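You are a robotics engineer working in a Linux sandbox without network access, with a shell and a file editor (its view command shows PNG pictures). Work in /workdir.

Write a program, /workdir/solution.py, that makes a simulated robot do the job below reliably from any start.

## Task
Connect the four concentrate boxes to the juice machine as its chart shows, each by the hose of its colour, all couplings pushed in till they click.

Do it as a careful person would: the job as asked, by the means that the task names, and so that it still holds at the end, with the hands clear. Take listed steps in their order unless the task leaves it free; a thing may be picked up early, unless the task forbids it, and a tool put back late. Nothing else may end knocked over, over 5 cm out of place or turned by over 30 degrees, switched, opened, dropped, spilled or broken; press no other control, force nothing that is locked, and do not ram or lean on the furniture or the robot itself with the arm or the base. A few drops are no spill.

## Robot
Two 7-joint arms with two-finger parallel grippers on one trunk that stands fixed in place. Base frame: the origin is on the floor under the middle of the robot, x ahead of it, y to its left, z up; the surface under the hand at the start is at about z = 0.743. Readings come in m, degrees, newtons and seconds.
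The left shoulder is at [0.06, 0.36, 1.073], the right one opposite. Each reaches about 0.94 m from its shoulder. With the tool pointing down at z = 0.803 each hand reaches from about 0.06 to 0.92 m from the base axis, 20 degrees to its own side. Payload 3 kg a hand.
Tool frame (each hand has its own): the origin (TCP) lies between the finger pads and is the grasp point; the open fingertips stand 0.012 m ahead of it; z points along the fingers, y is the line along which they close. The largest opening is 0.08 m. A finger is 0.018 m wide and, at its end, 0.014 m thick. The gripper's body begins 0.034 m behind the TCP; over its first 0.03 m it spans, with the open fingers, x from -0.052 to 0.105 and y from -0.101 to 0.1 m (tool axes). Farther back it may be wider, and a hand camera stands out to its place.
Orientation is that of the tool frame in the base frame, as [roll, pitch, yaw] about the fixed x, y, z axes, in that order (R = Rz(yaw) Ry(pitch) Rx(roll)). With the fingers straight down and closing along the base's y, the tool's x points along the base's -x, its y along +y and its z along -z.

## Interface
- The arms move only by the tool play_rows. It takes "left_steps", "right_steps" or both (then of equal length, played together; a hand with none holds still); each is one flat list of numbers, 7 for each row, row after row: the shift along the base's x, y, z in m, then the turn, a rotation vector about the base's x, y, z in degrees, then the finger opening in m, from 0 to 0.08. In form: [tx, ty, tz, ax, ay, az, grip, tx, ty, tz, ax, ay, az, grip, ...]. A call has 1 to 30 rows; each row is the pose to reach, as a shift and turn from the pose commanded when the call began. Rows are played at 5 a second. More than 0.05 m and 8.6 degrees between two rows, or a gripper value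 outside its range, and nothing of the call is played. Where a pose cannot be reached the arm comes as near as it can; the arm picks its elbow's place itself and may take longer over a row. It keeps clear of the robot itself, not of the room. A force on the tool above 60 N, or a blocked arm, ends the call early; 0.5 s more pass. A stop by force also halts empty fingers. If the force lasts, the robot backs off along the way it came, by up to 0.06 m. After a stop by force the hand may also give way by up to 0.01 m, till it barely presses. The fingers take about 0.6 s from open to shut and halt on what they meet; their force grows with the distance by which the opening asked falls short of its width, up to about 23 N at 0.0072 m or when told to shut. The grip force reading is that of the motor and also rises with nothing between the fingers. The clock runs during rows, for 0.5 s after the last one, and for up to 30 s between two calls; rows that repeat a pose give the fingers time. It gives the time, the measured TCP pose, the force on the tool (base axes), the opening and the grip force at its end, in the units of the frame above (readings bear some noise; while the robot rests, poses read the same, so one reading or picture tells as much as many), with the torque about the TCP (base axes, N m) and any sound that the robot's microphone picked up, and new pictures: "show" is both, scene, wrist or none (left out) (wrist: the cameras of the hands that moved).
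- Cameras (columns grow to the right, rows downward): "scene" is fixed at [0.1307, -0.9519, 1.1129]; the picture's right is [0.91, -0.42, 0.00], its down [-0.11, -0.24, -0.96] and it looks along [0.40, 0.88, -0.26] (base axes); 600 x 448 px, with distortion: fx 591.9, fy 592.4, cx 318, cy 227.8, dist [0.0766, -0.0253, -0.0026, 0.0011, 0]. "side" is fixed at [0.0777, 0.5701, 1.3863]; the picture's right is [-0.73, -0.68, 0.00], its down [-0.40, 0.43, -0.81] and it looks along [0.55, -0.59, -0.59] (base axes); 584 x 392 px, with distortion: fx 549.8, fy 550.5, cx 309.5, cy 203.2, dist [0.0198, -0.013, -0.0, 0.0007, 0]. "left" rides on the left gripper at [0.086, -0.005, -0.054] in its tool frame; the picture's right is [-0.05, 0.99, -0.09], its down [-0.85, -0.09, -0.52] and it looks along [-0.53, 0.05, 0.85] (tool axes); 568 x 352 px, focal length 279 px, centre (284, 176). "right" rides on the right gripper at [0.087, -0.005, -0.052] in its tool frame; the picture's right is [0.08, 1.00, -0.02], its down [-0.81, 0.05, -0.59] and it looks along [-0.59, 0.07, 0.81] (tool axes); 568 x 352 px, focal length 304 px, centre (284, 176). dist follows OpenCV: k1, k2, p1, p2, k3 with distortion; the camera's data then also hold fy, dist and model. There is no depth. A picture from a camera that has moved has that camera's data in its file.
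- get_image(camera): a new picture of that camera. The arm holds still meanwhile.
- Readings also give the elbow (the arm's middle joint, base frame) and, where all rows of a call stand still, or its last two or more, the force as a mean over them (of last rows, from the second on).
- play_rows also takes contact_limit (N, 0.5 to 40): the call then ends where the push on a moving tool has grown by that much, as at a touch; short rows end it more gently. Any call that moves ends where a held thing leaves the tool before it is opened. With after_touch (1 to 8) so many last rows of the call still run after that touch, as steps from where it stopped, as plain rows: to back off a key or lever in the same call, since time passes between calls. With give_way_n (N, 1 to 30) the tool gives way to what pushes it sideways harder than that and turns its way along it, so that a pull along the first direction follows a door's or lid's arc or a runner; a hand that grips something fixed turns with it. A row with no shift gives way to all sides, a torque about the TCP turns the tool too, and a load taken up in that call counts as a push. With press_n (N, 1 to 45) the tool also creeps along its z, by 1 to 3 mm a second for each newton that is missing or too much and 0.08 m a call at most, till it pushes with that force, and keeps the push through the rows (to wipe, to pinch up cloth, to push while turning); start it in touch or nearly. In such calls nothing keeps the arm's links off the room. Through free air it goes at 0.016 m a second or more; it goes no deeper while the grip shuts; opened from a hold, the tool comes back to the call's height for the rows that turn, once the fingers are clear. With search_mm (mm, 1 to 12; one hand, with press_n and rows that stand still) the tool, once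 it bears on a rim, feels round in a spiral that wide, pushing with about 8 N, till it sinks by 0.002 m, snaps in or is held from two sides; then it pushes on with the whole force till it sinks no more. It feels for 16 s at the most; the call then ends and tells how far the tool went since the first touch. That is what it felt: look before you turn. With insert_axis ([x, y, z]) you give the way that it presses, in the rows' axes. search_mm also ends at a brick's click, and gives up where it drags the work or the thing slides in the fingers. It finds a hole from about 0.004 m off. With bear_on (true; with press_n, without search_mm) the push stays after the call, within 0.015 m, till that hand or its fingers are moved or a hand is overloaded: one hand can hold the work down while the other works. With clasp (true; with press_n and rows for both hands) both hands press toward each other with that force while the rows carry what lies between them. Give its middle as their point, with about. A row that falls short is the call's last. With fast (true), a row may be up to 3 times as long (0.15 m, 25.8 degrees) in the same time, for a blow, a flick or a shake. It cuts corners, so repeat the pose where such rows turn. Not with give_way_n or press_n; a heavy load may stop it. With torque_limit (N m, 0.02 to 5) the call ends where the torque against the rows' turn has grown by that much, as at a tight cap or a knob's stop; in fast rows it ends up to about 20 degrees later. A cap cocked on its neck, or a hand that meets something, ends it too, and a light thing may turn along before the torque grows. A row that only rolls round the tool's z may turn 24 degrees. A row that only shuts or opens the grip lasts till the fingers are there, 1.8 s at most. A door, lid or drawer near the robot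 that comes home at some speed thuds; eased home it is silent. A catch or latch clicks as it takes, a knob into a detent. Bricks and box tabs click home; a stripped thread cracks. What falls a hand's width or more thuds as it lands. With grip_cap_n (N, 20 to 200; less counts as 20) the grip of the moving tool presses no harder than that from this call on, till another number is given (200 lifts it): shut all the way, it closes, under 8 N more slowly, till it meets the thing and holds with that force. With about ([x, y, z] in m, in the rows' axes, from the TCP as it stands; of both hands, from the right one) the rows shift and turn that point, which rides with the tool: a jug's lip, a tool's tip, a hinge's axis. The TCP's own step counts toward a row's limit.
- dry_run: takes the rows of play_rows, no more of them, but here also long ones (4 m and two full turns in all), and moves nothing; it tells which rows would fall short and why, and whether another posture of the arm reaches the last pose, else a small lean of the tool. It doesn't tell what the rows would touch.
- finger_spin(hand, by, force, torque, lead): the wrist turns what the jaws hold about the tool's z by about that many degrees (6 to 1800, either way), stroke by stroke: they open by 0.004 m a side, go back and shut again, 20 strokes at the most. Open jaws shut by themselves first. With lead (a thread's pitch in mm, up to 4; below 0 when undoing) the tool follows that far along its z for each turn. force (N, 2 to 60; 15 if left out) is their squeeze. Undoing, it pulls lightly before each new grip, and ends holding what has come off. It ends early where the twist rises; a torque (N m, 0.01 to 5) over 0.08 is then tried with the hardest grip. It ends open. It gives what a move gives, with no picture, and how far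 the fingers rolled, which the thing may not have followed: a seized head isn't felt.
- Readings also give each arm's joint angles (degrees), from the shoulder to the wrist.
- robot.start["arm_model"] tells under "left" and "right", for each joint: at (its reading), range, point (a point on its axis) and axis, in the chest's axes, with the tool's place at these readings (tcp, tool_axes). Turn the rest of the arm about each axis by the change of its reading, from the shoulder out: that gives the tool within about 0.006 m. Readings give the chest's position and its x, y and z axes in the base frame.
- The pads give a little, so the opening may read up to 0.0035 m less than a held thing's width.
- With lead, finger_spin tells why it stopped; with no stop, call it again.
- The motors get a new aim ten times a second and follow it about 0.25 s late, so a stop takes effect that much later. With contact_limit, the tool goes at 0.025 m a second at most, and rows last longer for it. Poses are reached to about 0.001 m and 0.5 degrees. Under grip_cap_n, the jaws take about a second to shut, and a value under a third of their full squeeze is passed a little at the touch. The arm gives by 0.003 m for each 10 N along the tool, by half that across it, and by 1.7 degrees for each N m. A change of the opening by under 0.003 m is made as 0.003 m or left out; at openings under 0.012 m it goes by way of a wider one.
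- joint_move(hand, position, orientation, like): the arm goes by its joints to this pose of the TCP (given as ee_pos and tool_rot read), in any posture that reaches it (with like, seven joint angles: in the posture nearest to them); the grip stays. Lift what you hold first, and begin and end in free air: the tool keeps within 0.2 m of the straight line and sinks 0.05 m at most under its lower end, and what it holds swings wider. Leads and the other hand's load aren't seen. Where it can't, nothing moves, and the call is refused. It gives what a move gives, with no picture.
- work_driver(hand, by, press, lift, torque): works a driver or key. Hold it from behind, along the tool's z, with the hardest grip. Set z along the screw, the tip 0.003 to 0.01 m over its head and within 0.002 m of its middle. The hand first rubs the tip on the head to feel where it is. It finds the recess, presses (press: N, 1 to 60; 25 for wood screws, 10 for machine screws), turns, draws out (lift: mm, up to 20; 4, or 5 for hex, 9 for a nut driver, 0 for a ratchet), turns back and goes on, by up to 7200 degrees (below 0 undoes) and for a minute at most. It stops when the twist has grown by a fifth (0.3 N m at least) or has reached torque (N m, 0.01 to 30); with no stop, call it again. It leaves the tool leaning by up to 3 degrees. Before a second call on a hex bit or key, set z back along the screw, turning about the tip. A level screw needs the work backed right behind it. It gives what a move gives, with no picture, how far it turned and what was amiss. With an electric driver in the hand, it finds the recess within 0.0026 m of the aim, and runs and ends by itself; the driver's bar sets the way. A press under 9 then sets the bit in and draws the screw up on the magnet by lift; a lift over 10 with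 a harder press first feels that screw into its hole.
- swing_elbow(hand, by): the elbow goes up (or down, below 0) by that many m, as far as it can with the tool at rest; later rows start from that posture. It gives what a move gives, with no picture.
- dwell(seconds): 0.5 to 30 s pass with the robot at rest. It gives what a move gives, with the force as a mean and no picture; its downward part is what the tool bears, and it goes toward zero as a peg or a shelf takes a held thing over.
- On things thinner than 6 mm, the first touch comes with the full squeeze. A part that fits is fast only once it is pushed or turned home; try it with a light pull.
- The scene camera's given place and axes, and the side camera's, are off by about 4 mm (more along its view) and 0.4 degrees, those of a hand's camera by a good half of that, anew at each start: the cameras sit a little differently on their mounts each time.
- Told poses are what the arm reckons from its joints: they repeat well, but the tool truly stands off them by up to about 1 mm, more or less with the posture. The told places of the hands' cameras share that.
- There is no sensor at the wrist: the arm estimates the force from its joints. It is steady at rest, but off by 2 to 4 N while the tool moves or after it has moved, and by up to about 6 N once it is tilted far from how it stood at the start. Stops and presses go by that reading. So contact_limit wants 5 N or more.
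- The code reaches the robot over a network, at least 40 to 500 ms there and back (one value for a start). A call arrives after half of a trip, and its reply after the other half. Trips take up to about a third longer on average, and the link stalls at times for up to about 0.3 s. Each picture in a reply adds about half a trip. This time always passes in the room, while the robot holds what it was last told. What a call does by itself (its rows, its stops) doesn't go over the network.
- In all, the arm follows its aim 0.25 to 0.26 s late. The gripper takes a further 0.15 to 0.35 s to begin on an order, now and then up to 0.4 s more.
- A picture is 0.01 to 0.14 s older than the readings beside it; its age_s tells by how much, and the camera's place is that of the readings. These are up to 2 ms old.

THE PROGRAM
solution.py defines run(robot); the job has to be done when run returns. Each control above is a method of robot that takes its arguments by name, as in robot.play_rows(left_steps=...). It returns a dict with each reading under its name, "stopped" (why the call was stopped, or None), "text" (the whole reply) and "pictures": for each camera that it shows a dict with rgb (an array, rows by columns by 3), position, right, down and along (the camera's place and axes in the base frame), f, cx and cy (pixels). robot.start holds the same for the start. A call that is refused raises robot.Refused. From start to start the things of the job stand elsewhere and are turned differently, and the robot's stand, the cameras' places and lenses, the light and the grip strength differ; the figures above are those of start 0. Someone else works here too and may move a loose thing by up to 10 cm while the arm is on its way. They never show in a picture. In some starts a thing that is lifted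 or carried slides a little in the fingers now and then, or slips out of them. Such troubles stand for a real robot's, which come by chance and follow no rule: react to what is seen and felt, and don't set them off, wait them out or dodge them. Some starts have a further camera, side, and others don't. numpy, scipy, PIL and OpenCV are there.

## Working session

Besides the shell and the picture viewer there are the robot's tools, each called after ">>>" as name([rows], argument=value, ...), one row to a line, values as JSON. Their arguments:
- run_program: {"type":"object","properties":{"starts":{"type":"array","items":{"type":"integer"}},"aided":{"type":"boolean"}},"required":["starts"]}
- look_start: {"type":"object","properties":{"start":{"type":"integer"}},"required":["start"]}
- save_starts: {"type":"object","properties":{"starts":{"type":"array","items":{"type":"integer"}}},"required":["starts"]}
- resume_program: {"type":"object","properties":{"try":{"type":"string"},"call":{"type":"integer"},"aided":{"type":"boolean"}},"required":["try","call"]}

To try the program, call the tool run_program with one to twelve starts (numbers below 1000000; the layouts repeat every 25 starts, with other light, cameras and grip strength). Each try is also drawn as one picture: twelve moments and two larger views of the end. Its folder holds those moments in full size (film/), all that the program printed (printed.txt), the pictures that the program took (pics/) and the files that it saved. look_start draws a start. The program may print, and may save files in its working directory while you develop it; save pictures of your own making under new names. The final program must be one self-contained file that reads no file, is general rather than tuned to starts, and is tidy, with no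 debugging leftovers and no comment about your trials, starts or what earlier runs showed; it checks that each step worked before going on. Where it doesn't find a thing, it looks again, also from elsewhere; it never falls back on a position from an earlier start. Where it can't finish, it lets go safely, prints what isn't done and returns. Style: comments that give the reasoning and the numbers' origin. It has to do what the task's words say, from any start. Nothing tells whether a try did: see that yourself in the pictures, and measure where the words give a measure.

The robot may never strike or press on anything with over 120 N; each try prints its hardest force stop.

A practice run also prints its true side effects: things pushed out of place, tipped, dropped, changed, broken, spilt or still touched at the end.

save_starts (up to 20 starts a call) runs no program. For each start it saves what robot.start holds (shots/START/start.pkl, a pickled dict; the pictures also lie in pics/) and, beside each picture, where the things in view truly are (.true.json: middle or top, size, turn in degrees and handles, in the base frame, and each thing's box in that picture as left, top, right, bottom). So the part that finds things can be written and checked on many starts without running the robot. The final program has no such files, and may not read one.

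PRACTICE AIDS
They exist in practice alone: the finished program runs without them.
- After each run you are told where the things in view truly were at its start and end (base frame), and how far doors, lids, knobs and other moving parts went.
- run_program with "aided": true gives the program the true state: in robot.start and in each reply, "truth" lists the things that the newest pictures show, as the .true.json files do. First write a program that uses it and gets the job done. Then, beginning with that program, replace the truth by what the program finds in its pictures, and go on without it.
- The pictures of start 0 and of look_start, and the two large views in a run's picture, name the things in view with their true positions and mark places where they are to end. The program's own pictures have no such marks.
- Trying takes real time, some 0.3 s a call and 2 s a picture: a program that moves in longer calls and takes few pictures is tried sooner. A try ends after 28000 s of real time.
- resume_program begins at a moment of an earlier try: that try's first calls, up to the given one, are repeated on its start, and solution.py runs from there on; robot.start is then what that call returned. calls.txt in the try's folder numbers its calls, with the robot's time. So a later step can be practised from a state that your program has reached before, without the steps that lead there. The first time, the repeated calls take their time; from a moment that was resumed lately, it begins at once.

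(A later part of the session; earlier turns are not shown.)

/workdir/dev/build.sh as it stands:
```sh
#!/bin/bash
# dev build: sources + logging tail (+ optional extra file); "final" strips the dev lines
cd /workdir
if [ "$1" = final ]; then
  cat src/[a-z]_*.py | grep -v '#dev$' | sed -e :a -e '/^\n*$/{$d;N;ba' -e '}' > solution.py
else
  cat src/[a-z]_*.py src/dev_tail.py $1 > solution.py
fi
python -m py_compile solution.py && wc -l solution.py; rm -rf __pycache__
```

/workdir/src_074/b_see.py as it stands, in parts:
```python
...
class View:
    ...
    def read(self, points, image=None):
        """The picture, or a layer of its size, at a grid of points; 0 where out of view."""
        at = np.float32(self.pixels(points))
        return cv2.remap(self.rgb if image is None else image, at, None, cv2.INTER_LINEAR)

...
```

```bash
cd /workdir && dev/build.sh final && awk 'length>120' solution.py | wc -l; grep -nE "log\(|NOTE|pickle|#dev|trace_call|trace_pic|truth" solution.py; python -m pyflakes solution.py 2>&1 | head; python - <<'E'
import ast,re,collections
s=open('/workdir/solution.py').read(); t=ast.parse(s)
words=collections.Counter(re.findall(r'\w+',s))
names=[n.name for n in ast.walk(t) if isinstance(n,(ast.FunctionDef,ast.ClassDef))]+[x.id for n in t.body if isinstance(n,ast.Assign) for x in ast.walk(n.targets[0]) if isinstance(x,ast.Name)]
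print('unused',[n for n in names if words[n]<2])
for f in ast.walk(t):
    if isinstance(f,ast.FunctionDef):
        st={n.id for n in ast.walk(f) if isinstance(n,ast.Name) and isinstance(n.ctx,ast.Store)}|{a.arg for a in f.args.args}
        ld={n.id for n in ast.walk(f) if isinstance(n,ast.Name) and isinstance(n.ctx,ast.Load)}
        if st-ld-{'_','self'}: print(f.name,st-ld)
E
cat src/b_see.py
```

```text
1756 solution.py
0
242:    brightness = np.log(rgb.max(2) + 5).mean(1, keepdims=True)
python3.13: No module named pyflakes
unused []
# ------------------------------------------------------------------------------------ seeing

SURE_COUPLING = 0.62  # the match of a bare piece of hose stays below this


class View:
    """A hand camera's picture that can be read at points given in a frame."""

    def __init__(self, picture, frame, cast=1.0, offset=0.0):
        self.axes = np.array([picture["right"], picture["down"], picture["along"]]) @ frame.axes.T
        self.position = frame.local(picture["position"]) - offset * self.axes[0]
        # The told centre counts from the picture's corner, indices from the first pixel's middle.
        self.focal, self.centre = picture["f"], np.array([picture["cx"], picture["cy"]]) - 0.5
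        rgb = np.asarray(picture["rgb"], np.float32)
        # The colour cast is divided out, less so near 255, where clipping has already removed it.
        self.rgb = np.float32(rgb / (cast + (1 - cast) * (rgb / 255) ** 12))
        self.layers = colour_layers(self.rgb)

    def pixels(self, points):
        seen = (np.asarray(points) - self.position) @ self.axes.T
        return seen[..., :2] / np.maximum(seen[..., 2:], 1e-3) * self.focal + self.centre

    def read(self, points, image=None):
        """The picture, or a layer of its size, at a grid of points; 0 where out of view."""
        at = np.float32(self.pixels(points))
        return cv2.remap(self.rgb if image is None else image, at, None, cv2.INTER_LINEAR)

    def distance(self, points):
        """How far points are; 10 m more outside the picture or in its last quarter, where the
        fingers are."""
        share = self.pixels(points) / self.rgb.shape[1::-1]
        hidden = ((share < 0) | (share > [1, 0.75])).any(-1)
        return np.linalg.norm(points - self.position, axis=-1) + 10 * hidden

    def blank(self, corners, keep=None):
        """Take a convex thing out of the colour layers, or out of all but one."""
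        pixels = np.clip(self.pixels(corners.reshape(-1, 3)), -20000, 20000)
        for colour in self.layers.keys() - {keep}:
            cv2.fillConvexPoly(self.layers[colour], cv2.convexHull(np.int32(pixels)), 0)


def nearest_view(views, point):
    return min(views, key=lambda view: np.linalg.norm(view.position - point))


def paint_at(views, colours, points):
    """How clearly a grid of points has one of these colours, each in the nearest view of it."""
    nearest = np.argmin([view.distance(points) for view in views], 0)
    return np.choose(nearest, [view.read(points, sum(view.layers[name] for name in colours)) for view in views])


def colour_layers(rgb):
    """For each colour, from 0 to 1, how clearly each pixel has it."""
    hue, saturation, value = cv2.split(cv2.cvtColor(rgb, cv2.COLOR_RGB2HSV))
    vivid = ramp(saturation, 0.08, 0.33) * ramp(saturation * value, 15, 40)
    # Floor tiles and bare cardboard are faintly warm, so warm colours have to be stronger.
    warm = ramp(saturation, 0.12, 0.42) * ramp(saturation * value, 35, 65) * (hue > 10) * (hue < 75)
    # Bright light shifts orange toward yellow, so the border between them rises with it.
    yellow = ramp(hue - 8.5 * ramp(value, 120, 220), 33, 39)
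    layers = (warm * (1 - yellow), warm * yellow,
              vivid * (hue >= 75) * (hue < 150), vivid * (hue > 250) * (hue < 320))
    return dict(zip(COLOURS, np.float32(layers)))


def colour_cast(view):
    """A camera's colour cast, from the grey steel of the table."""
    table = view.read(grid(steps(-0.32, -0.08, 0.004), steps(-0.55, 0.55, 0.004), 0))
    high, low = table.max(2), table.min(2)
    grey = table[(low > 0.6 * high) & (high > 60) & (high < 235)]
    return np.median(grey / grey.mean(1, keepdims=True), 0) if len(grey) else 1.0


def main_hue(rgb):
    """The hue of a patch's paint; lettering covers less than half of it."""
    hue, saturation, value = cv2.split(cv2.cvtColor(rgb, cv2.COLOR_RGB2HSV))
    purity = saturation * value / (value + 40)
    return np.median(hue[purity >= np.median(purity)])


def by_hue(hues):
    """Which of four hues is each colour's, by their order; None unless they are four distinct ones."""
    if len(hues) != len(COLOURS) or np.diff(np.sort(hues)).min() < 8:
        return None
    return dict(zip(COLOURS, np.argsort(hues)))


def match(image, template, mask=None):
    """Normalised correlation of a template at each place where it lies wholly in the image."""
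    mask = None if mask is None else np.uint8(mask)
    score = cv2.matchTemplate(image, np.float32(template), cv2.TM_CCOEFF_NORMED, mask=mask)
    return np.where(np.abs(score) <= 1, score, 0)


def cover(image, template):
    """The image's mean under a template, at the same places as match."""
    return cv2.matchTemplate(image, np.float32(template / template.sum()), cv2.TM_CCORR)


def peaks(score, cells_apart, least):
    return np.argwhere((score == ndimage.maximum_filter(score, int(cells_apart))) & (score > least))


def distinct(fits, apart):
    """Of (score, frame) pairs, best first, those that don't lie near a better one."""
    kept = []
    for score, frame in sorted(fits, key=lambda fit: -fit[0]):
        if all(np.linalg.norm(frame.origin - other.origin) > apart for _, other in kept):
            kept.append((score, frame))
    return kept


def best_of(fits):
    """The frame of the best of some (score, frame) pairs; None if there are none."""
    return max(fits, key=lambda fit: fit[0], default=(0, None))[1]


def padded(offsets, span):
    """The range that a template of this span covers when shifted by each of the offsets."""
    return offsets[0] + span[0] + (span[1] - span[0]) * np.arange(len(offsets) + len(span) - 1)


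def camera_offset(view, pose):
    """How far too much to the right a camera's place is told: as far as its own black fingertips,
    wide open with their middles 45.5 mm from the TCP, seem to be off, beyond their usual -0.8 mm."""
    step = 0.00025
    y, shifts = steps(-0.063, 0.063, step), steps(-0.007, 0.007, step)
    tips = grid(0.009, padded(shifts, y), steps(0, 0.008, step))
    rgb = view.read(pose.at + tips @ pose.rotation.as_matrix().T)
    brightness = np.log(rgb.max(2) + 5).mean(1, keepdims=True)
    off_finger = np.abs(np.abs(y[:, None]) - 0.0455)
    score = match(brightness, ramp(off_finger, 0.004, 0.006), off_finger < 0.009)
    log('offset', shifts[score.argmax()], score.max())  #dev
    return shifts[score.argmax()] + 0.0008 if score.max() > 0.45 else 0.0


def fit_chart(views, guess, turns, xs, y_reach, z_reach, step):
    """Machine frames near a guess in which the chart's pattern of ink fits, with their scores."""
    y, z = steps(-0.14, 0.14, step), steps(0.133, 0.359, step)
    Y, Z = np.meshgrid(y, z, indexing="ij")
    off_row = np.min([np.abs(Z - row) for row in ROW_Z], 0)
    off_number, off_label = np.abs(Y - 0.1105), np.abs(Y + 0.056)
    ink = (off_row < 0.0225) & ((off_number < 0.0215) | (off_label < 0.078))
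    ink |= (off_row < 0.005) & (np.abs(Y) < 0.13) | (Z > 0.356)  # joining lines, heading
    lettering = (off_row < 0.019) & ((off_number < 0.015) | (off_label < 0.052))
    ys, zs = steps(-y_reach, y_reach, step), steps(-z_reach, z_reach, step)
    paleness = [view.rgb.min(2) for view in views]  # every ink is dark in some channel
    for turn, x in itertools.product(turns, xs):
        frame = Frame(guess.origin, guess.heading + turn)
        plane = frame.world(grid(CHART_X + x, padded(ys, y), padded(zs, z)))
        scores = np.array([match(view.read(plane, pale), ~ink, ~lettering)
                           for view, pale in zip(views, paleness)])
        # The cameras disagree on heights by up to 1 cm, so each fits its own.
        score, height = scores.max(2).mean(0), zs[scores.argmax(2)].mean(0)
        best = score.argmax()
        yield score[best], Frame(frame.world([x, ys[best], height[best]]), frame.heading)


def find_machine(views):
    """The machine's frame, or None if its chart isn't seen."""
    ahead = Frame(np.array([0.78, 0.0, 0.743]))  # within reach, at the told height of the table
    rough = best_of(fit_chart(views, ahead, steps(-30, 30, 6), steps(-0.24, 0.24, 0.012), 0.6, 0.03, 0.005))
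    fine = fit_chart(views, rough, steps(-5, 5, 0.5), steps(-0.012, 0.012, 0.002), 0.012, 0.012, 0.0015)
    return best_of(fit for fit in fine if fit[0] > 0.55)


def read_chart(views):
    """The index of the port for each colour, or None if the labels aren't clear."""
    labels = [grid(CHART_X, steps(-0.13, 0.018, 0.002), z + steps(-0.019, 0.019, 0.002)) for z in ROW_Z]
    return by_hue([main_hue(np.vstack([view.read(label) for view in views])) for label in labels])


def fit_boxes(view, guess, turns, reach, step):
    """Frames near a guess in which a box's top, coloured with a white tape along it, fits."""
    x, y = steps(-0.088, 0.088, step), steps(-0.06, 0.06, step)
    X, Y = np.meshgrid(x, y, indexing="ij")
    top, middle = (np.abs(X) < BOX_DEPTH / 2) & (np.abs(Y) < BOX_WIDTH / 2), np.abs(Y) < 0.021
    shifts = steps(-reach, reach, step)
    # The light comes from above, so a top is paler than the sides, but much brighter.
    value, paleness = view.rgb.max(2), view.rgb.min(2)
    paint = ramp(value - paleness, 10, 45) * value
    for turn in turns:
        frame = Frame(guess.origin, guess.heading + turn)
        plane = frame.world(grid(padded(shifts, x), padded(shifts, y), BOX_HEIGHT))
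        painted, pale = view.read(plane, paint), view.read(plane, paleness)
        score = (match(painted, top & ~middle) + match(pale, top & middle, top | middle)) / 2
        score *= ramp(cover(painted, top & ~middle), 0, 80)
        for i, j in peaks(score, 0.1 / step, 0.45):
            yield score[i, j], Frame(frame.world([shifts[i], shifts[j], 0]), frame.heading)


def box_hue(view, box):
    """A number that orders boxes as their colours. Glare blurs the tops' orange and yellow, which
    the sides keep apart at 24 and 44 degrees; other hues there may be reflections."""
    x, y, _ = box.local(view.position)
    across, band = steps(-0.045, 0.045, 0.003), steps(0.115, 0.175, 0.003)
    side = (grid(np.sign(x) * BOX_DEPTH / 2, across, band) if abs(x) > abs(y)
            else grid(across, np.sign(y) * BOX_WIDTH / 2, band))
    top = grid(across, [-0.045, -0.037, -0.03, 0.03, 0.037, 0.045], BOX_HEIGHT)
    top_hue, side_hue = (main_hue(view.read(box.world(patch))) for patch in (top, side))
    return max(top_hue, 60) + min(side_hue, 45)


def find_boxes(views):
    """By colour, the frame under each box's middle, with x from its socket to its back; None
    unless all four are seen."""
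    rough = [fit for view in views
             for fit in fit_boxes(view, Frame(np.zeros(3)), steps(-90, 80, 10), 0.7, 0.008)]
    fine = [fit for _, guess in distinct(rough, 0.1)[:6]
            for fit in fit_boxes(nearest_view(views, guess.origin), guess, steps(-10, 10, 1), 0.018, 0.001)]
    # A box's ends look alike from above; the socket is in the one toward the table's front.
    boxes = [Frame(box.origin, wrap(box.heading, 180)) for score, box in distinct(fine, 0.1)[:4] if score > 0.6]
    order = by_hue([box_hue(nearest_view(views, box.origin), box) for box in boxes])
    log('boxes', ' | '.join('%.2f h%.0f %.3f %.3f %.0f' % (s, box_hue(nearest_view(views, b.origin), b), *b.origin[:2], wrap(b.heading, 180)) for s, b in sorted(distinct(fine, .1), key=lambda f: -f[1].origin[1])))  #dev
    return order and {colour: boxes[index] for colour, index in order.items()}


def fit_couplings(view, colour, middle, headings, x_reach, y_reach, step, least=SURE_COUPLING):
    """Frames in a level area in which a coupling of a colour fits, with their scores. A
    coupling's frame lies in the middle of its hexagon and heads for the nipple."""
    span = steps(-0.042, 0.042, step)
    xs, ys = steps(-x_reach, x_reach, step), steps(-y_reach, y_reach, step)
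    image = view.read(middle + grid(padded(xs, span), padded(ys, span), 0), view.layers[colour])
    scores = []
    for heading in headings:
        X, Y, _ = np.moveaxis(Frame(np.zeros(3), heading).local(grid(span, span, 0)), -1, 0)
        hexagon = ramp(HEX_LENGTH / 2 - np.abs(X), -step, step) * ramp(0.0102 - np.abs(Y), -step, step)
        # Behind the hexagon come 10 mm of bare ferrule, then the hose; the nipple is white.
        hose = (X < -0.025) * ramp(HOSE_WIDTH / 2 - np.abs(Y), -0.002, 0.002)
        near = (X > -0.04) & (X < 0.034) & (np.abs(Y) < np.where(np.abs(X) < 0.024, 0.017, 0.008))
        near &= (np.abs(X) > 0.015) | (np.abs(Y) > 0.004)  # the upper flat may glare white
        scores.append(match(image, hexagon + hose, near) * ramp(cover(image, hexagon * near), 0.1, 0.3))
    best, which = np.max(scores, 0), np.argmax(scores, 0)
    for i, j in peaks(best, 0.03 / step, least):
        yield best[i, j], Frame(middle + [xs[i], ys[j], 0], headings[which[i, j]])


def find_socket(view, guess):
    """The socket near a guess, a pale ring of 23 mm round a dark hole, or None."""
    step = 0.0005
    span, ys, zs = (steps(-reach, reach, step) for reach in (0.014, 0.02, 0.012))
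    radius = np.hypot(*np.meshgrid(span, span))
    ring = ramp(radius, 0.004, 0.006) * ramp(radius, 0.0125, 0.0105)
    face = view.read(guess.world(grid(0, padded(ys, span), padded(zs, span))), view.rgb.min(2))
    score = match(face, ring, radius < 0.014)
    log('socket %.2f' % score.max(), [(round(ys[i], 4), round(zs[j], 4)) for i, j in np.argwhere(score == score.max())])  #dev
    return best_of((score[i, j], Frame(guess.world([0, ys[i], 0]), guess.heading))
                   for i, j in peaks(score, len(ys), 0.55))


def filling(views, colour, hole):
    """How clearly a coupling of a colour stands out of a hole. Only the rear of its hexagon
    counts, since a socket has a halo of the same colour."""
    rear = hole.world(grid(steps(-0.028, -0.02, 0.002), steps(-0.024, 0.024, 0.002), 0))
    return cover(paint_at(views, [colour], rear), np.ones((5, 7))).max()


def trace_hose(views, colour, coupling):
    """Points 1 cm apart from a coupling's middle along its hose, while that is seen on the table."""
    points = list(coupling.world(grid(-steps(0, 0.03, 0.01), 0, 0)))
    heading, unseen = coupling.heading + 180, 0
    turns, ahead = steps(-45, 45, 3), steps(0.006, 0.03, 0.003)
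    # Other hoses hide a few cm of it at most.
    while len(points) < 100 * HOSE_LENGTH and unseen < 5 and not overhang(points[-1]):
        rays = points[-1] + direction(heading + turns)[:, None] * ahead[:, None]
        support = np.average(paint_at(views, [colour], rays), 1, 1 / ahead) - np.abs(turns) / 300
        unseen = 0 if support.max() > 0.2 else unseen + 1
        heading += 0 if unseen else turns[support.argmax()]
        sag = min(0.003, points[-1][2] - HEX_WIDTH / 2)  # from a hole down to the table
        points.append(points[-1] + 0.01 * direction(heading) - sag * UP)
    return np.array(points[:len(points) - unseen])
```

```bash
cd /workdir && dev/build.sh && cp -r src src_078 && timeout 500 python dev/mock.py 074_start2095 330 | tail -2
```

```text
1832 solution.py
ok, cut off
```

>>> run_program(starts=[2098,2099,2100,2101,2102,2103,2104,2105,2106,2107,2108,2120])

```text
start 2098: the program ran to its end; ended at 1532 s after 429 calls; force stops 1, the hardest at 76 N; side effects: none; picture: runs/078_start2098/film.png
truly, at the start (base frame, m): orange hose middle [0.723, 0.053, 0.748]; orange coupling middle [0.749, 0.339, 0.753], turned 129.0 degrees; orange coupling middle [0.715, -0.232, 0.753], turned 155.0 degrees; green hose middle [0.623, -0.095, 0.752]; green coupling middle [0.66, 0.182, 0.753], turned 160.0 degrees; green coupling middle [0.498, -0.345, 0.753], turned -19.0 degrees; purple hose middle [0.638, -0.217, 0.748]; purple coupling middle [0.676, 0.067, 0.753], turned 41.0 degrees; purple coupling middle [0.608, -0.501, 0.753], turned 156.0 degrees; yellow hose middle [0.61, -0.01, 0.749]; yellow coupling middle [0.566, 0.273, 0.753], turned 78.0 degrees; yellow coupling middle [0.646, -0.295, 0.754],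 turned -86.0 degrees; apple concentrate box middle [0.853, 0.096, 0.839], turned -73.0 degrees; orange concentrate box middle [0.871, 0.249, 0.839], turned -86.0 degrees; grape concentrate box middle [0.828, -0.35, 0.839], turned -128.0 degrees
truly, at the end (base frame, m): orange hose middle [0.695, -0.006, 0.777]; orange coupling middle [0.784, 0.213, 0.794], turned -77.0 degrees; orange coupling middle [0.794, -0.09, 0.794], turned -170.0 degrees; green hose middle [0.673, -0.083, 0.772]; green coupling middle [0.786, 0.09, 0.794], turned 87.0 degrees; green coupling middle [0.796, -0.205, 0.794], turned 130.0 degrees; purple hose middle [0.683, -0.227, 0.765]; purple coupling middle [0.793, -0.031, 0.794], turned -43.0 degrees; purple coupling middle [0.8, -0.41, 0.794], turned -124.0 degrees; yellow hose middle [0.708, -0.337, 0.766]; yellow coupling middle [0.795, -0.147, 0.794], turned -42.0 degrees; yellow coupling middle [0.8, -0.561, 0.794], turned -74.0 degrees

start 2099: the program ran to its end; ended at 1472 s after 440 calls; force stops 0; side effects: none; picture: runs/078_start2099/film.png
truly, at the start (base frame, m): orange hose middle [0.6, -0.027, 0.737]; orange coupling middle [0.597, 0.258, 0.741], turned 173.0 degrees; orange coupling middle [0.586, -0.313, 0.742], turned -92.0 degrees; green hose middle [0.429, -0.191, 0.737]; green coupling middle [0.376, 0.091, 0.741], turned 59.0 degrees; green coupling middle [0.464, -0.475, 0.741], turned 148.0 degrees; purple hose middle [0.556, -0.103, 0.737]; purple coupling middle [0.547, 0.18, 0.741], turned 22.0 degrees; purple coupling middle [0.637, -0.374, 0.741], turned 178.0 degrees; yellow hose middle [0.514, 0.034, 0.737]; yellow coupling middle [0.512, 0.321, 0.741], turned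 29.0 degrees; yellow coupling middle [0.523, -0.253, 0.741], turned 166.0 degrees; apple concentrate box middle [0.727, 0.14, 0.827], turned -61.0 degrees; orange concentrate box middle [0.733, 0.342, 0.827], turned -133.0 degrees; grape concentrate box middle [0.749, -0.338, 0.827], turned -98.0 degrees; pineapple concentrate box middle [0.761, -0.516, 0.827], turned -130.0 degrees
truly, at the end (base frame, m): orange hose middle [0.573, 0.136, 0.755]; orange coupling middle [0.674, 0.339, 0.782], turned 102.0 degrees; orange coupling middle [0.693, -0.037, 0.782], turned 110.0 degrees; green hose middle [0.563, -0.003, 0.756]; green coupling middle [0.681, 0.174, 0.782], turned -93.0 degrees; green coupling middle [0.698, -0.153, 0.782], turned 98.0 degrees; purple hose middle [0.583, -0.176, 0.755]; purple coupling middle [0.69, 0.02, 0.782], turned -13.0 degrees; purple coupling middle [0.7, -0.362, 0.782], turned 143.0 degrees; yellow hose middle [0.605, -0.312, 0.762]; yellow coupling middle [0.696, -0.096, 0.782], turned -48.0 degrees; yellow coupling middle [0.714, -0.52, 0.782], turned -26.0 degrees

start 2100: the program ran to its end; ended at 1016 s after 294 calls; force stops 0; side effects: none; picture: runs/078_start2100/film.png
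truly, at the start (base frame, m): orange hose middle [0.599, -0.037, 0.75]; orange coupling middle [0.553, 0.244, 0.752], turned -10.0 degrees; orange coupling middle [0.663, -0.317, 0.752], turned 149.0 degrees; green hose middle [0.581, -0.024, 0.75]; green coupling middle [0.525, 0.256, 0.752], turned 176.0 degrees; green coupling middle [0.678, -0.291, 0.753], turned -64.0 degrees; purple hose middle [0.573, -0.129, 0.747]; purple coupling middle [0.568, 0.156, 0.752], turned 161.0 degrees; purple coupling middle [0.593, -0.411, 0.752], turned -175.0 degrees; yellow hose middle [0.497, -0.229, 0.747]; yellow coupling middle [0.53, 0.052, 0.752], turned 159.0 degrees; yellow coupling middle [0.536, -0.5, 0.752], turned -159.0 degrees; apple concentrate box middle [0.732, 0.131, 0.838], turned -83.0 degrees; orange concentrate box middle [0.746, 0.329, 0.838], turned -46.0 degrees; grape concentrate box middle [0.778, -0.325, 0.838], turned -93.0 degrees
truly, at the end (base frame, m): orange hose middle [0.601, 0.154, 0.776]; orange coupling middle [0.674, 0.384, 0.793], turned -86.0 degrees; orange coupling middle [0.71, -0.056, 0.793], turned 102.0 degrees; green hose middle [0.569, -0.018, 0.766]; green coupling middle [0.676, 0.134, 0.793], turned -168.0 degrees; green coupling middle [0.721, -0.172, 0.793], turned 154.0 degrees; purple hose middle [0.595, -0.176, 0.763]; purple coupling middle [0.706, 0.001, 0.793], turned -51.0 degrees; purple coupling middle [0.734, -0.324, 0.793], turned 112.0 degrees; yellow hose middle [0.623, -0.325, 0.773]; yellow coupling middle [0.716, -0.114, 0.793], turned 102.0 degrees; yellow coupling middle [0.748, -0.515, 0.792], turned -147.0 degrees

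start 2101: the program ran to its end; ended at 1642 s after 459 calls; force stops 0; side effects: none; picture: runs/078_start2101/film.png
truly, at the start (base frame, m): orange hose middle [0.636, -0.13, 0.739]; orange coupling middle [0.617, 0.156, 0.744], turned 157.0 degrees; orange coupling middle [0.625, -0.416, 0.744], turned 103.0 degrees; green hose middle [0.485, -0.178, 0.742]; green coupling middle [0.441, 0.101, 0.744], turned 178.0 degrees; green coupling middle [0.449, -0.457, 0.744], turned -24.0 degrees; purple hose middle [0.646, -0.13, 0.742]; purple coupling middle [0.55, 0.125, 0.744], turned 6.0 degrees; purple coupling middle [0.58, -0.375, 0.744], turned -140.0 degrees; yellow hose middle [0.528, -0.067, 0.739]; yellow coupling middle [0.521, 0.214, 0.744], turned -35.0 degrees; yellow coupling middle [0.456, -0.339, 0.744], turned 134.0 degrees; grape concentrate box middle [0.751, -0.346, 0.83], turned -96.0 degrees; apple concentrate box middle [0.773, 0.094, 0.83], turned -80.0 degrees; pineapple concentrate box middle [0.72, -0.512, 0.83], turned -57.0 degrees; orange concentrate box middle [0.785, 0.311, 0.83], turned -55.0 degrees
truly, at the end (base frame, m): orange hose middle [0.603, 0.087, 0.757]; orange coupling middle [0.744, 0.248, 0.785], turned 154.0 degrees; orange coupling middle [0.712, -0.084, 0.784], turned 116.0 degrees; green hose middle [0.585, -0.029, 0.763]; green coupling middle [0.728, 0.105, 0.785], turned 87.0 degrees; green coupling middle [0.702, -0.2, 0.784], turned 84.0 degrees; purple hose middle [0.597, -0.138, 0.768]; purple coupling middle [0.718, -0.027, 0.784], turned -96.0 degrees; purple coupling middle [0.668, -0.335, 0.785], turned -94.0 degrees; yellow hose middle [0.552, -0.273, 0.754];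 yellow coupling middle [0.706, -0.142, 0.784], turned 7.0 degrees; yellow coupling middle [0.656, -0.437, 0.784], turned 106.0 degrees

start 2102: the program ran to its end; ended at 1325 s after 373 calls; force stops 2, the hardest at 112 N; side effects: none; picture: runs/078_start2102/film.png
truly, at the start (base frame, m): orange hose middle [0.593, -0.112, 0.74]; orange coupling middle [0.658, 0.161, 0.744], turned -27.0 degrees; orange coupling middle [0.582, -0.398, 0.744], turned 51.0 degrees; green hose middle [0.44, -0.268, 0.74]; green coupling middle [0.46, 0.015, 0.744], turned 106.0 degrees; green coupling middle [0.421, -0.552, 0.744], turned 165.0 degrees; purple hose middle [0.544, -0.284, 0.742]; purple coupling middle [0.577, -0.008, 0.745], turned -82.0 degrees; purple coupling middle [0.508, -0.56, 0.744], turned -169.0 degrees; yellow hose middle [0.492, -0.168, 0.74]; yellow coupling middle [0.509, 0.117, 0.744], turned 142.0 degrees; yellow coupling middle [0.474, -0.454, 0.744], turned 167.0 degrees; apple concentrate box middle [0.758, 0.029, 0.83], turned -79.0 degrees; grape concentrate box middle [0.721, -0.494, 0.83], turned -102.0 degrees; orange concentrate box middle [0.811, 0.193, 0.83], turned -64.0 degrees
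truly, at the end (base frame, m): orange hose middle [0.632, 0.032, 0.765]; orange coupling middle [0.748, 0.24, 0.785], turned 56.0 degrees; orange coupling middle [0.695, -0.197, 0.785], turned 133.0 degrees; green hose middle [0.582, -0.129, 0.76]; green coupling middle [0.724, 0.04, 0.785], turned -96.0 degrees; green coupling middle [0.682, -0.313, 0.786], turned 27.0 degrees; purple hose middle [0.559, -0.31, 0.757]; purple coupling middle [0.702, -0.14, 0.785], turned -48.0 degrees; purple coupling middle [0.651, -0.497, 0.785], turned 19.0 degrees; yellow hose middle [0.561, -0.455, 0.76]; yellow coupling middle [0.688, -0.255, 0.785], turned -54.0 degrees; yellow coupling middle [0.638, -0.667, 0.785], turned 164.0 degrees

start 2103: the program ran to its end; ended at 1156 s after 342 calls; force stops 0; side effects: none; picture: runs/078_start2103/film.png
truly, at the start (base frame, m): orange hose middle [0.613, -0.064, 0.745]; orange coupling middle [0.576, 0.215, 0.75], turned -169.0 degrees; orange coupling middle [0.616, -0.348, 0.75], turned 143.0 degrees; green hose middle [0.498, -0.211, 0.745]; green coupling middle [0.388, 0.042, 0.75], turned 81.0 degrees; green coupling middle [0.468, -0.472, 0.75], turned -38.0 degrees; purple hose middle [0.548, -0.213, 0.745]; purple coupling middle [0.495, 0.068, 0.75], turned 143.0 degrees; purple coupling middle [0.572, -0.498, 0.75], turned 148.0 degrees; yellow hose middle [0.643, -0.011, 0.745]; yellow coupling middle [0.585, 0.262, 0.75], turned -157.0 degrees; yellow coupling middle [0.66, -0.294, 0.75], turned 178.0 degrees; grape concentrate box middle [0.778, -0.308, 0.836], turned -85.0 degrees; pineapple concentrate box middle [0.77, -0.527, 0.836], turned -86.0 degrees
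truly, at the end (base frame, m): orange hose middle [0.581, 0.107, 0.764]; orange coupling middle [0.688, 0.298, 0.791], turned -82.0 degrees; orange coupling middle [0.705, -0.065, 0.791], turned 93.0 degrees; green hose middle [0.577, -0.03, 0.766]; green coupling middle [0.698, 0.143, 0.791], turned -125.0 degrees; green coupling middle [0.711, -0.181, 0.791], turned -152.0 degrees; purple hose middle [0.569, -0.172, 0.762]; purple coupling middle [0.703, -0.008, 0.791], turned -55.0 degrees; purple coupling middle [0.695, -0.313, 0.79], turned 179.0 degrees; yellow hose middle [0.613, -0.334, 0.763]; yellow coupling middle [0.708, -0.124, 0.791], turned 36.0 degrees; yellow coupling middle [0.724, -0.528, 0.791], turned -73.0 degrees

start 2104: the program ran to its end; ended at 1301 s after 397 calls; force stops 0; side effects: none; picture: runs/078_start2104/film.png
truly, at the start (base frame, m): orange hose middle [0.545, 0.114, 0.746]; orange coupling middle [0.494, 0.394, 0.75], turned -168.0 degrees; orange coupling middle [0.561, -0.171, 0.75], turned 153.0 degrees; green hose middle [0.388, 0.021, 0.746]; green coupling middle [0.395, 0.292, 0.75], turned -149.0 degrees; green coupling middle [0.452, -0.22, 0.75], turned -129.0 degrees; purple hose middle [0.506, 0.015, 0.746]; purple coupling middle [0.48, 0.297, 0.75], turned 176.0 degrees; purple coupling middle [0.561, -0.259, 0.75], turned -156.0 degrees; yellow hose middle [0.586, 0.057, 0.746]; yellow coupling middle [0.549, 0.338, 0.75], turned -166.0 degrees; yellow coupling middle [0.668, -0.209, 0.75], turned -140.0 degrees; grape concentrate box middle [0.727, -0.109, 0.836], turned -104.0 degrees; pineapple concentrate box middle [0.749, -0.283, 0.836], turned -118.0 degrees; orange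 concentrate box middle [0.641, 0.521, 0.836], turned -71.0 degrees; apple concentrate box middle [0.705, 0.347, 0.836], turned -72.0 degrees
truly, at the end (base frame, m): orange hose middle [0.53, 0.28, 0.765]; orange coupling middle [0.609, 0.507, 0.791], turned -51.0 degrees; orange coupling middle [0.651, 0.139, 0.791], turned 142.0 degrees; green hose middle [0.511, 0.139, 0.768]; green coupling middle [0.621, 0.319, 0.791], turned -73.0 degrees; green coupling middle [0.664, 0.024, 0.791], turned -95.0 degrees; purple hose middle [0.539, 0.015, 0.763]; purple coupling middle [0.645, 0.197, 0.791], turned 66.0 degrees; purple coupling middle [0.681, -0.133, 0.791], turned -90.0 degrees; yellow hose middle [0.577, -0.135, 0.763]; yellow coupling middle [0.657, 0.081, 0.791], turned 95.0 degrees; yellow coupling middle [0.703, -0.325, 0.791], turned -165.0 degrees

start 2105: the program ran to its end; ended at 81 s after 38 calls; force stops 0; side effects: none; picture: runs/078_start2105/film.png
truly, at the start (base frame, m): orange hose middle [0.645, -0.001, 0.75]; orange coupling middle [0.642, 0.285, 0.755], turned 30.0 degrees; orange coupling middle [0.684, -0.282, 0.755], turned 173.0 degrees; green hose middle [0.456, -0.088, 0.75]; green coupling middle [0.503, 0.191, 0.755], turned 143.0 degrees; green coupling middle [0.476, -0.363, 0.755], turned -169.0 degrees; purple hose middle [0.558, -0.216, 0.75]; purple coupling middle [0.55, 0.071, 0.755], turned 47.0 degrees; purple coupling middle [0.57, -0.501, 0.755], turned 158.0 degrees; yellow hose middle [0.596, -0.113, 0.75]; yellow coupling middle [0.569, 0.172, 0.755], turned 6.0 degrees; yellow coupling middle [0.628, -0.397, 0.755], turned -179.0 degrees; grape concentrate box middle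 [0.78, -0.359, 0.841], turned -90.0 degrees; apple concentrate box middle [0.752, 0.106, 0.841], turned -97.0 degrees; pineapple concentrate box middle [0.741, -0.541, 0.841], turned -41.0 degrees; orange concentrate box middle [0.791, 0.267, 0.841], turned -66.0 degrees
truly, at the end (base frame, m): orange hose middle [0.645, -0.001, 0.75]; orange coupling middle [0.642, 0.285, 0.755], turned 30.0 degrees; orange coupling middle [0.684, -0.282, 0.755], turned 173.0 degrees; green hose middle [0.456, -0.088, 0.75]; green coupling middle [0.503, 0.191, 0.755], turned 143.0 degrees; green coupling middle [0.476, -0.363, 0.755], turned -169.0 degrees; purple hose middle [0.558, -0.216, 0.75]; purple coupling middle [0.55, 0.071, 0.755], turned 47.0 degrees; purple coupling middle [0.57, -0.501, 0.755], turned 158.0 degrees; yellow hose middle [0.596, -0.113, 0.75]; yellow coupling middle [0.569, 0.172, 0.755], turned 6.0 degrees; yellow coupling middle [0.628, -0.397, 0.755], turned -179.0 degrees; orange concentrate box middle [0.837, 0.279, 0.841], turned -92.0 degrees; apple concentrate box middle [0.752, 0.106, 0.841], turned -97.0 degrees
Stopped: the four boxes can't be made out.
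Not done: the orange hose isn't connected to the machine.
Not done: the orange hose isn't connected to the box.
Not done: the yellow hose isn't connected to the machine.
Not done: the yellow hose isn't connected to the box.
Not done: the green hose isn't connected to the machine.
Not done: the green hose isn't connected to the box.
Not done: the purple hose isn't connected to the machine.
Not done: the purple hose isn't connected to the box.

start 2106: the program ran to its end; ended at 1790 s after 622 calls; force stops 0; side effects: ju apple b on the floor; ju pineapple b on the floor; picture: runs/078_start2106/film.png
truly, at the start (base frame, m): orange hose middle [0.613, -0.058, 0.749]; orange coupling middle [0.613, 0.229, 0.753], turned 172.0 degrees; orange coupling middle [0.613, -0.343, 0.753], turned 141.0 degrees; green hose middle [0.483, -0.097, 0.751]; green coupling middle [0.421, 0.173, 0.753], turned -13.0 degrees; green coupling middle [0.481, -0.381, 0.753], turned 154.0 degrees; purple hose middle [0.625, -0.133, 0.751]; purple coupling middle [0.69, 0.145, 0.753], turned 161.0 degrees; purple coupling middle [0.582, -0.415, 0.753], turned 8.0 degrees; yellow hose middle [0.495, 0.002, 0.75]; yellow coupling middle [0.507, 0.282, 0.753], turned 3.0 degrees; yellow coupling middle [0.528, -0.269, 0.754], turned -68.0 degrees; grape concentrate box middle [0.745, -0.249, 0.839], turned -99.0 degrees; pineapple concentrate box middle [0.782, -0.461, 0.839], turned -122.0 degrees; apple concentrate box middle [0.747, 0.269, 0.839], turned -64.0 degrees; orange concentrate box middle [0.754, 0.471, 0.839], turned -29.0 degrees
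truly, at the end (base frame, m): orange hose middle [0.609, 0.205, 0.777]; orange coupling middle [0.708, 0.426, 0.794], turned 53.0 degrees; orange coupling middle [0.712, 0.026, 0.794], turned -172.0 degrees; green hose middle [0.367, -0.076, 0.024]; green coupling middle [0.182, 0.016, 0.055], turned -147.0 degrees; green coupling middle [0.494, 0.038, 0.014], turned -133.0 degrees; purple hose middle [0.586, -0.079, 0.771]; purple coupling middle [0.711, 0.084, 0.794], turned 172.0 degrees; purple coupling middle [0.709, -0.257, 0.794], turned 88.0 degrees; yellow hose middle [0.408, -0.033, 0.018]; yellow coupling middle [0.154, -0.085, 0.055], turned -104.0 degrees; yellow coupling middle [0.582, 0.164, 0.013], turned -28.0 degrees; apple concentrate box middle [0.794, 0.256, 0.839], turned -75.0 degrees; orange concentrate box middle [0.801, 0.433, 0.839], turned -86.0 degrees
Stopped: no further coupling can be found and reached.
Not done: the yellow hose isn't connected to the machine.
Not done: the yellow hose isn't connected to the box.
Not done: the green hose isn't connected to the machine.
Not done: the green hose isn't connected to the box.

start 2107: the program ran to its end; ended at 1458 s after 449 calls; force stops 0; side effects: none; picture: runs/078_start2107/film.png
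truly, at the start (base frame, m): orange hose middle [0.605, 0.101, 0.749]; orange coupling middle [0.518, 0.366, 0.75], turned -150.0 degrees; orange coupling middle [0.672, -0.172, 0.75], turned -65.0 degrees; green hose middle [0.442, 0.011, 0.745]; green coupling middle [0.396, 0.293, 0.75], turned 91.0 degrees; green coupling middle [0.488, -0.272, 0.75], turned 173.0 degrees; purple hose middle [0.631, -0.028, 0.745]; purple coupling middle [0.565, 0.25, 0.75], turned 23.0 degrees; purple coupling middle [0.698, -0.307, 0.75], turned -174.0 degrees; yellow hose middle [0.548, -0.083, 0.745]; yellow coupling middle [0.48, 0.185, 0.75], turned -173.0 degrees; yellow coupling middle [0.523, -0.364, 0.75], turned 154.0 degrees; apple concentrate box middle [0.713, 0.197, 0.835], turned -75.0 degrees; orange concentrate box middle [0.752, 0.381, 0.835], turned -91.0 degrees; grape concentrate box middle [0.83, -0.254, 0.835], turned -90.0 degrees; pineapple concentrate box middle [0.795, -0.416, 0.835], turned -77.0 degrees
truly, at the end (base frame, m): orange hose middle [0.579, 0.144, 0.761]; orange coupling middle [0.679, 0.341, 0.79], turned 69.0 degrees; orange coupling middle [0.717, -0.008, 0.79], turned -164.0 degrees; green hose middle [0.585, 0.016, 0.765]; green coupling middle [0.696, 0.194, 0.79], turned -23.0 degrees; green coupling middle [0.73, -0.123, 0.79], turned -128.0 degrees; purple hose middle [0.654, -0.13, 0.771]; purple coupling middle [0.712, 0.051, 0.791], turned -85.0 degrees; purple coupling middle [0.74, -0.254, 0.79], turned -90.0 degrees; yellow hose middle [0.622, -0.256, 0.762]; yellow coupling middle [0.724, -0.065, 0.79], turned 59.0 degrees; yellow coupling middle [0.76, -0.418, 0.79], turned -113.0 degrees

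start 2108: the program ran to its end; ended at 1516 s after 452 calls; force stops 0; side effects: none; picture: runs/078_start2108/film.png
truly, at the start (base frame, m): orange hose middle [0.583, 0.081, 0.746]; orange coupling middle [0.548, 0.365, 0.749], turned 13.0 degrees; orange coupling middle [0.663, -0.192, 0.749], turned -168.0 degrees; green hose middle [0.417, -0.08, 0.745]; green coupling middle [0.492, 0.184, 0.749], turned -128.0 degrees; green coupling middle [0.469, -0.349, 0.749], turned -160.0 degrees; purple hose middle [0.582, -0.039, 0.746]; purple coupling middle [0.519, 0.23, 0.749], turned 55.0 degrees; purple coupling middle [0.675, -0.294, 0.749], turned -144.0 degrees; yellow hose middle [0.451, -0.015, 0.744]; yellow coupling middle [0.439, 0.267, 0.749], turned -179.0 degrees; yellow coupling middle [0.525, -0.281, 0.749], turned -155.0 degrees; apple concentrate box middle [0.767, 0.237, 0.835], turned -85.0 degrees; orange concentrate box middle [0.726, 0.445, 0.835], turned -144.0 degrees; grape concentrate box middle [0.76, -0.205, 0.835], turned -81.0 degrees; pineapple concentrate box middle [0.737, -0.433, 0.835], turned -165.0 degrees
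truly, at the end (base frame, m): orange hose middle [0.585, 0.167, 0.764]; orange coupling middle [0.699, 0.351, 0.79], turned -90.0 degrees; orange coupling middle [0.713, 0.051, 0.789], turned -88.0 degrees; green hose middle [0.568, 0.061, 0.763]; green coupling middle [0.679, 0.231, 0.79], turned 92.0 degrees; green coupling middle [0.718, -0.065, 0.789], turned -152.0 degrees; purple hose middle [0.606, -0.022, 0.761]; purple coupling middle [0.71, 0.108, 0.79], turned 94.0 degrees; purple coupling middle [0.704, -0.212, 0.79], turned 168.0 degrees; yellow hose middle [0.638, -0.237, 0.774]; yellow coupling middle [0.714, -0.007, 0.79], turned 20.0 degrees; yellow coupling middle [0.735, -0.454, 0.79], turned 37.0 degrees

start 2120: the program ran to its end; ended at 1380 s after 424 calls; force stops 2, the hardest at 60 N; side effects: none; picture: runs/078_start2120/film.png
truly, at the start (base frame, m): orange hose middle [0.679, 0.199, 0.743]; orange coupling middle [0.666, 0.483, 0.746], turned 179.0 degrees; orange coupling middle [0.728, -0.077, 0.746], turned -69.0 degrees; green hose middle [0.534, 0.13, 0.743]; green coupling middle [0.437, 0.395, 0.746], turned -71.0 degrees; green coupling middle [0.556, -0.146, 0.746], turned -17.0 degrees; purple hose middle [0.673, -0.017, 0.743]; purple coupling middle [0.612, 0.258, 0.746], turned -68.0 degrees; purple coupling middle [0.72, -0.297, 0.746], turned 68.0 degrees; yellow hose middle [0.588, 0.048, 0.743]; yellow coupling middle [0.48, 0.313, 0.746], turned 108.0 degrees; yellow coupling middle [0.668, -0.226, 0.746], turned 151.0 degrees; apple concentrate box middle [0.781, 0.36, 0.832], turned -57.0 degrees; grape concentrate box middle [0.867, -0.082, 0.832], turned -99.0 degrees;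 orange concentrate box middle [0.781, 0.582, 0.832], turned -69.0 degrees
truly, at the end (base frame, m): orange hose middle [0.653, 0.365, 0.766]; orange coupling middle [0.707, 0.595, 0.787], turned -84.0 degrees; orange coupling middle [0.777, 0.161, 0.787], turned -129.0 degrees; green hose middle [0.651, 0.2, 0.759]; green coupling middle [0.75, 0.396, 0.787], turned 47.0 degrees; green coupling middle [0.791, 0.045, 0.786], turned -172.0 degrees; purple hose middle [0.66, 0.037, 0.759]; purple coupling middle [0.77, 0.218, 0.786], turned 91.0 degrees; purple coupling middle [0.804, -0.096, 0.787], turned -5.0 degrees; yellow hose middle [0.712, -0.129, 0.765]; yellow coupling middle [0.784, 0.102, 0.787], turned -15.0 degrees; yellow coupling middle [0.826, -0.324, 0.786], turned -171.0 degrees
```

```bash
cd /workdir; grep -E "^(boxes|machine|offset|ports|plan)" runs/078_start2105/log.txt | cut -c1-200; dev/sum.sh 078 | sed -E 's/ real [0-9:]*//g; s/( -)+ / /g' | grep -A1 -E "2102|2106|2098" | cut -c1-900
```

```text
offset -0.00024999999999999415 0.8233925
offset -0.0019999999999999957 0.6686476
machine Frame(origin=array([ 0.7481, -0.1171,  0.748 ]), heading=np.float64(-1.5))
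ports {'orange': np.int64(1), 'yellow': np.int64(2), 'green': np.int64(3), 'purple': np.int64(0)}
boxes 0.95 h87 0.031 0.384 26 | 0.93 h137 -0.003 0.222 -5 | 0.96 h331 0.039 -0.241 2 | 0.92 h106 0.006 -0.424 51
plan orange z8* n23 > 0.080 0.423 1 ; green z8* n16 > 0.054 0.220 1
plan yellow z17 n20 > -0.013 -0.471 29 ; yellow z8* n33 > 0.075 -0.389 -0 ; purple z8* n11 > 0.072 -0.231 1
boxes 0.96 h332 0.039 -0.241 2 | 0.92 h105 0.006 -0.424 51
boxes 0.66 h85 0.080 0.392 -1 | 0.45 h383 0.544 0.284 -13 | 0.96 h332 0.039 -0.241 2 | 0.92 h105 0.007 -0.423 51
boxes 0.64 h85 0.083 0.395 0 | 0.96 h331 0.039 -0.241 2 | 0.93 h105 0.006 -0.424 51
== runs/078_start2098  untwist 3 reach 0
Pg Py Pp | c49 om Rrake | c65 om R + | c90 gm Rfree | c107 gm R + | c132 pm R raised5 + | c158 ob Lfree | c176 ob L + | c205 gb Lfree | c222 gb L + | c249 yb Rfree | c266 ym Lfree | c284 ym R raised7 NONE! | c308 ym R raised6 NONE! Pg | c343 ym R raised6 + | c370 yb R + | c397 pb R OVER413! +
--
== runs/078_start2102  untwist 5 reach 0
Po Py Pg Pp OVER42! | c56 ob Lfree | c73 om R + | c99 pm R raised5 + | c125 ob L + | c152 yb Rfree | c169 ym R raised5 + | c197 gm R raised5 + | c224 gb L + | c250 yb R OVER266! NONE! hooked hooked Py Py half {yellow/box} | c316 yb R + | c338 pb R raised5 +
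--
== runs/078_start2106  untwist 23 reach 137
Po Pp Po Py Pg Py | c76 pm Lrake | c92 ob Lfree | c109 om L raised4 NONE! | c141 gb Lfree | c158 pm L TAKE! | c175 pm L raised5 + | c198 pb R + | c226 gm R raised4 regrip NONE! | c269 om Lrake | c285 gm Lfree | c302 om Lfree | c319 gm Rfree | c338 gm Lfree | c357 om L + | c382 ob L + | c407 gm Lfree | c426 gm Lfree | c445 ym L raised6 slip453! NONE! Po reach476! reach477! reach478! reach478! reach479! reach479! Pg reach483! reach483! reach484! reach485! reach486! reach486! reach487! reach487! Pg reach490! reach490! reach491! reach492! reach493! reach493! reach494! reach494! Pg reach497! reach497! reach498! reach499! reach500! reach500! reach501! reach501! Pg reach504! reach504! reach505! reach506! reach507! reach507! reach508! reach508! Pg reach511! reach511! reach512! reach513! reach514! reach514! reach515! reach515! Pg reach518! reach518! reach519! reach520! reach521! reach521! reach52
```

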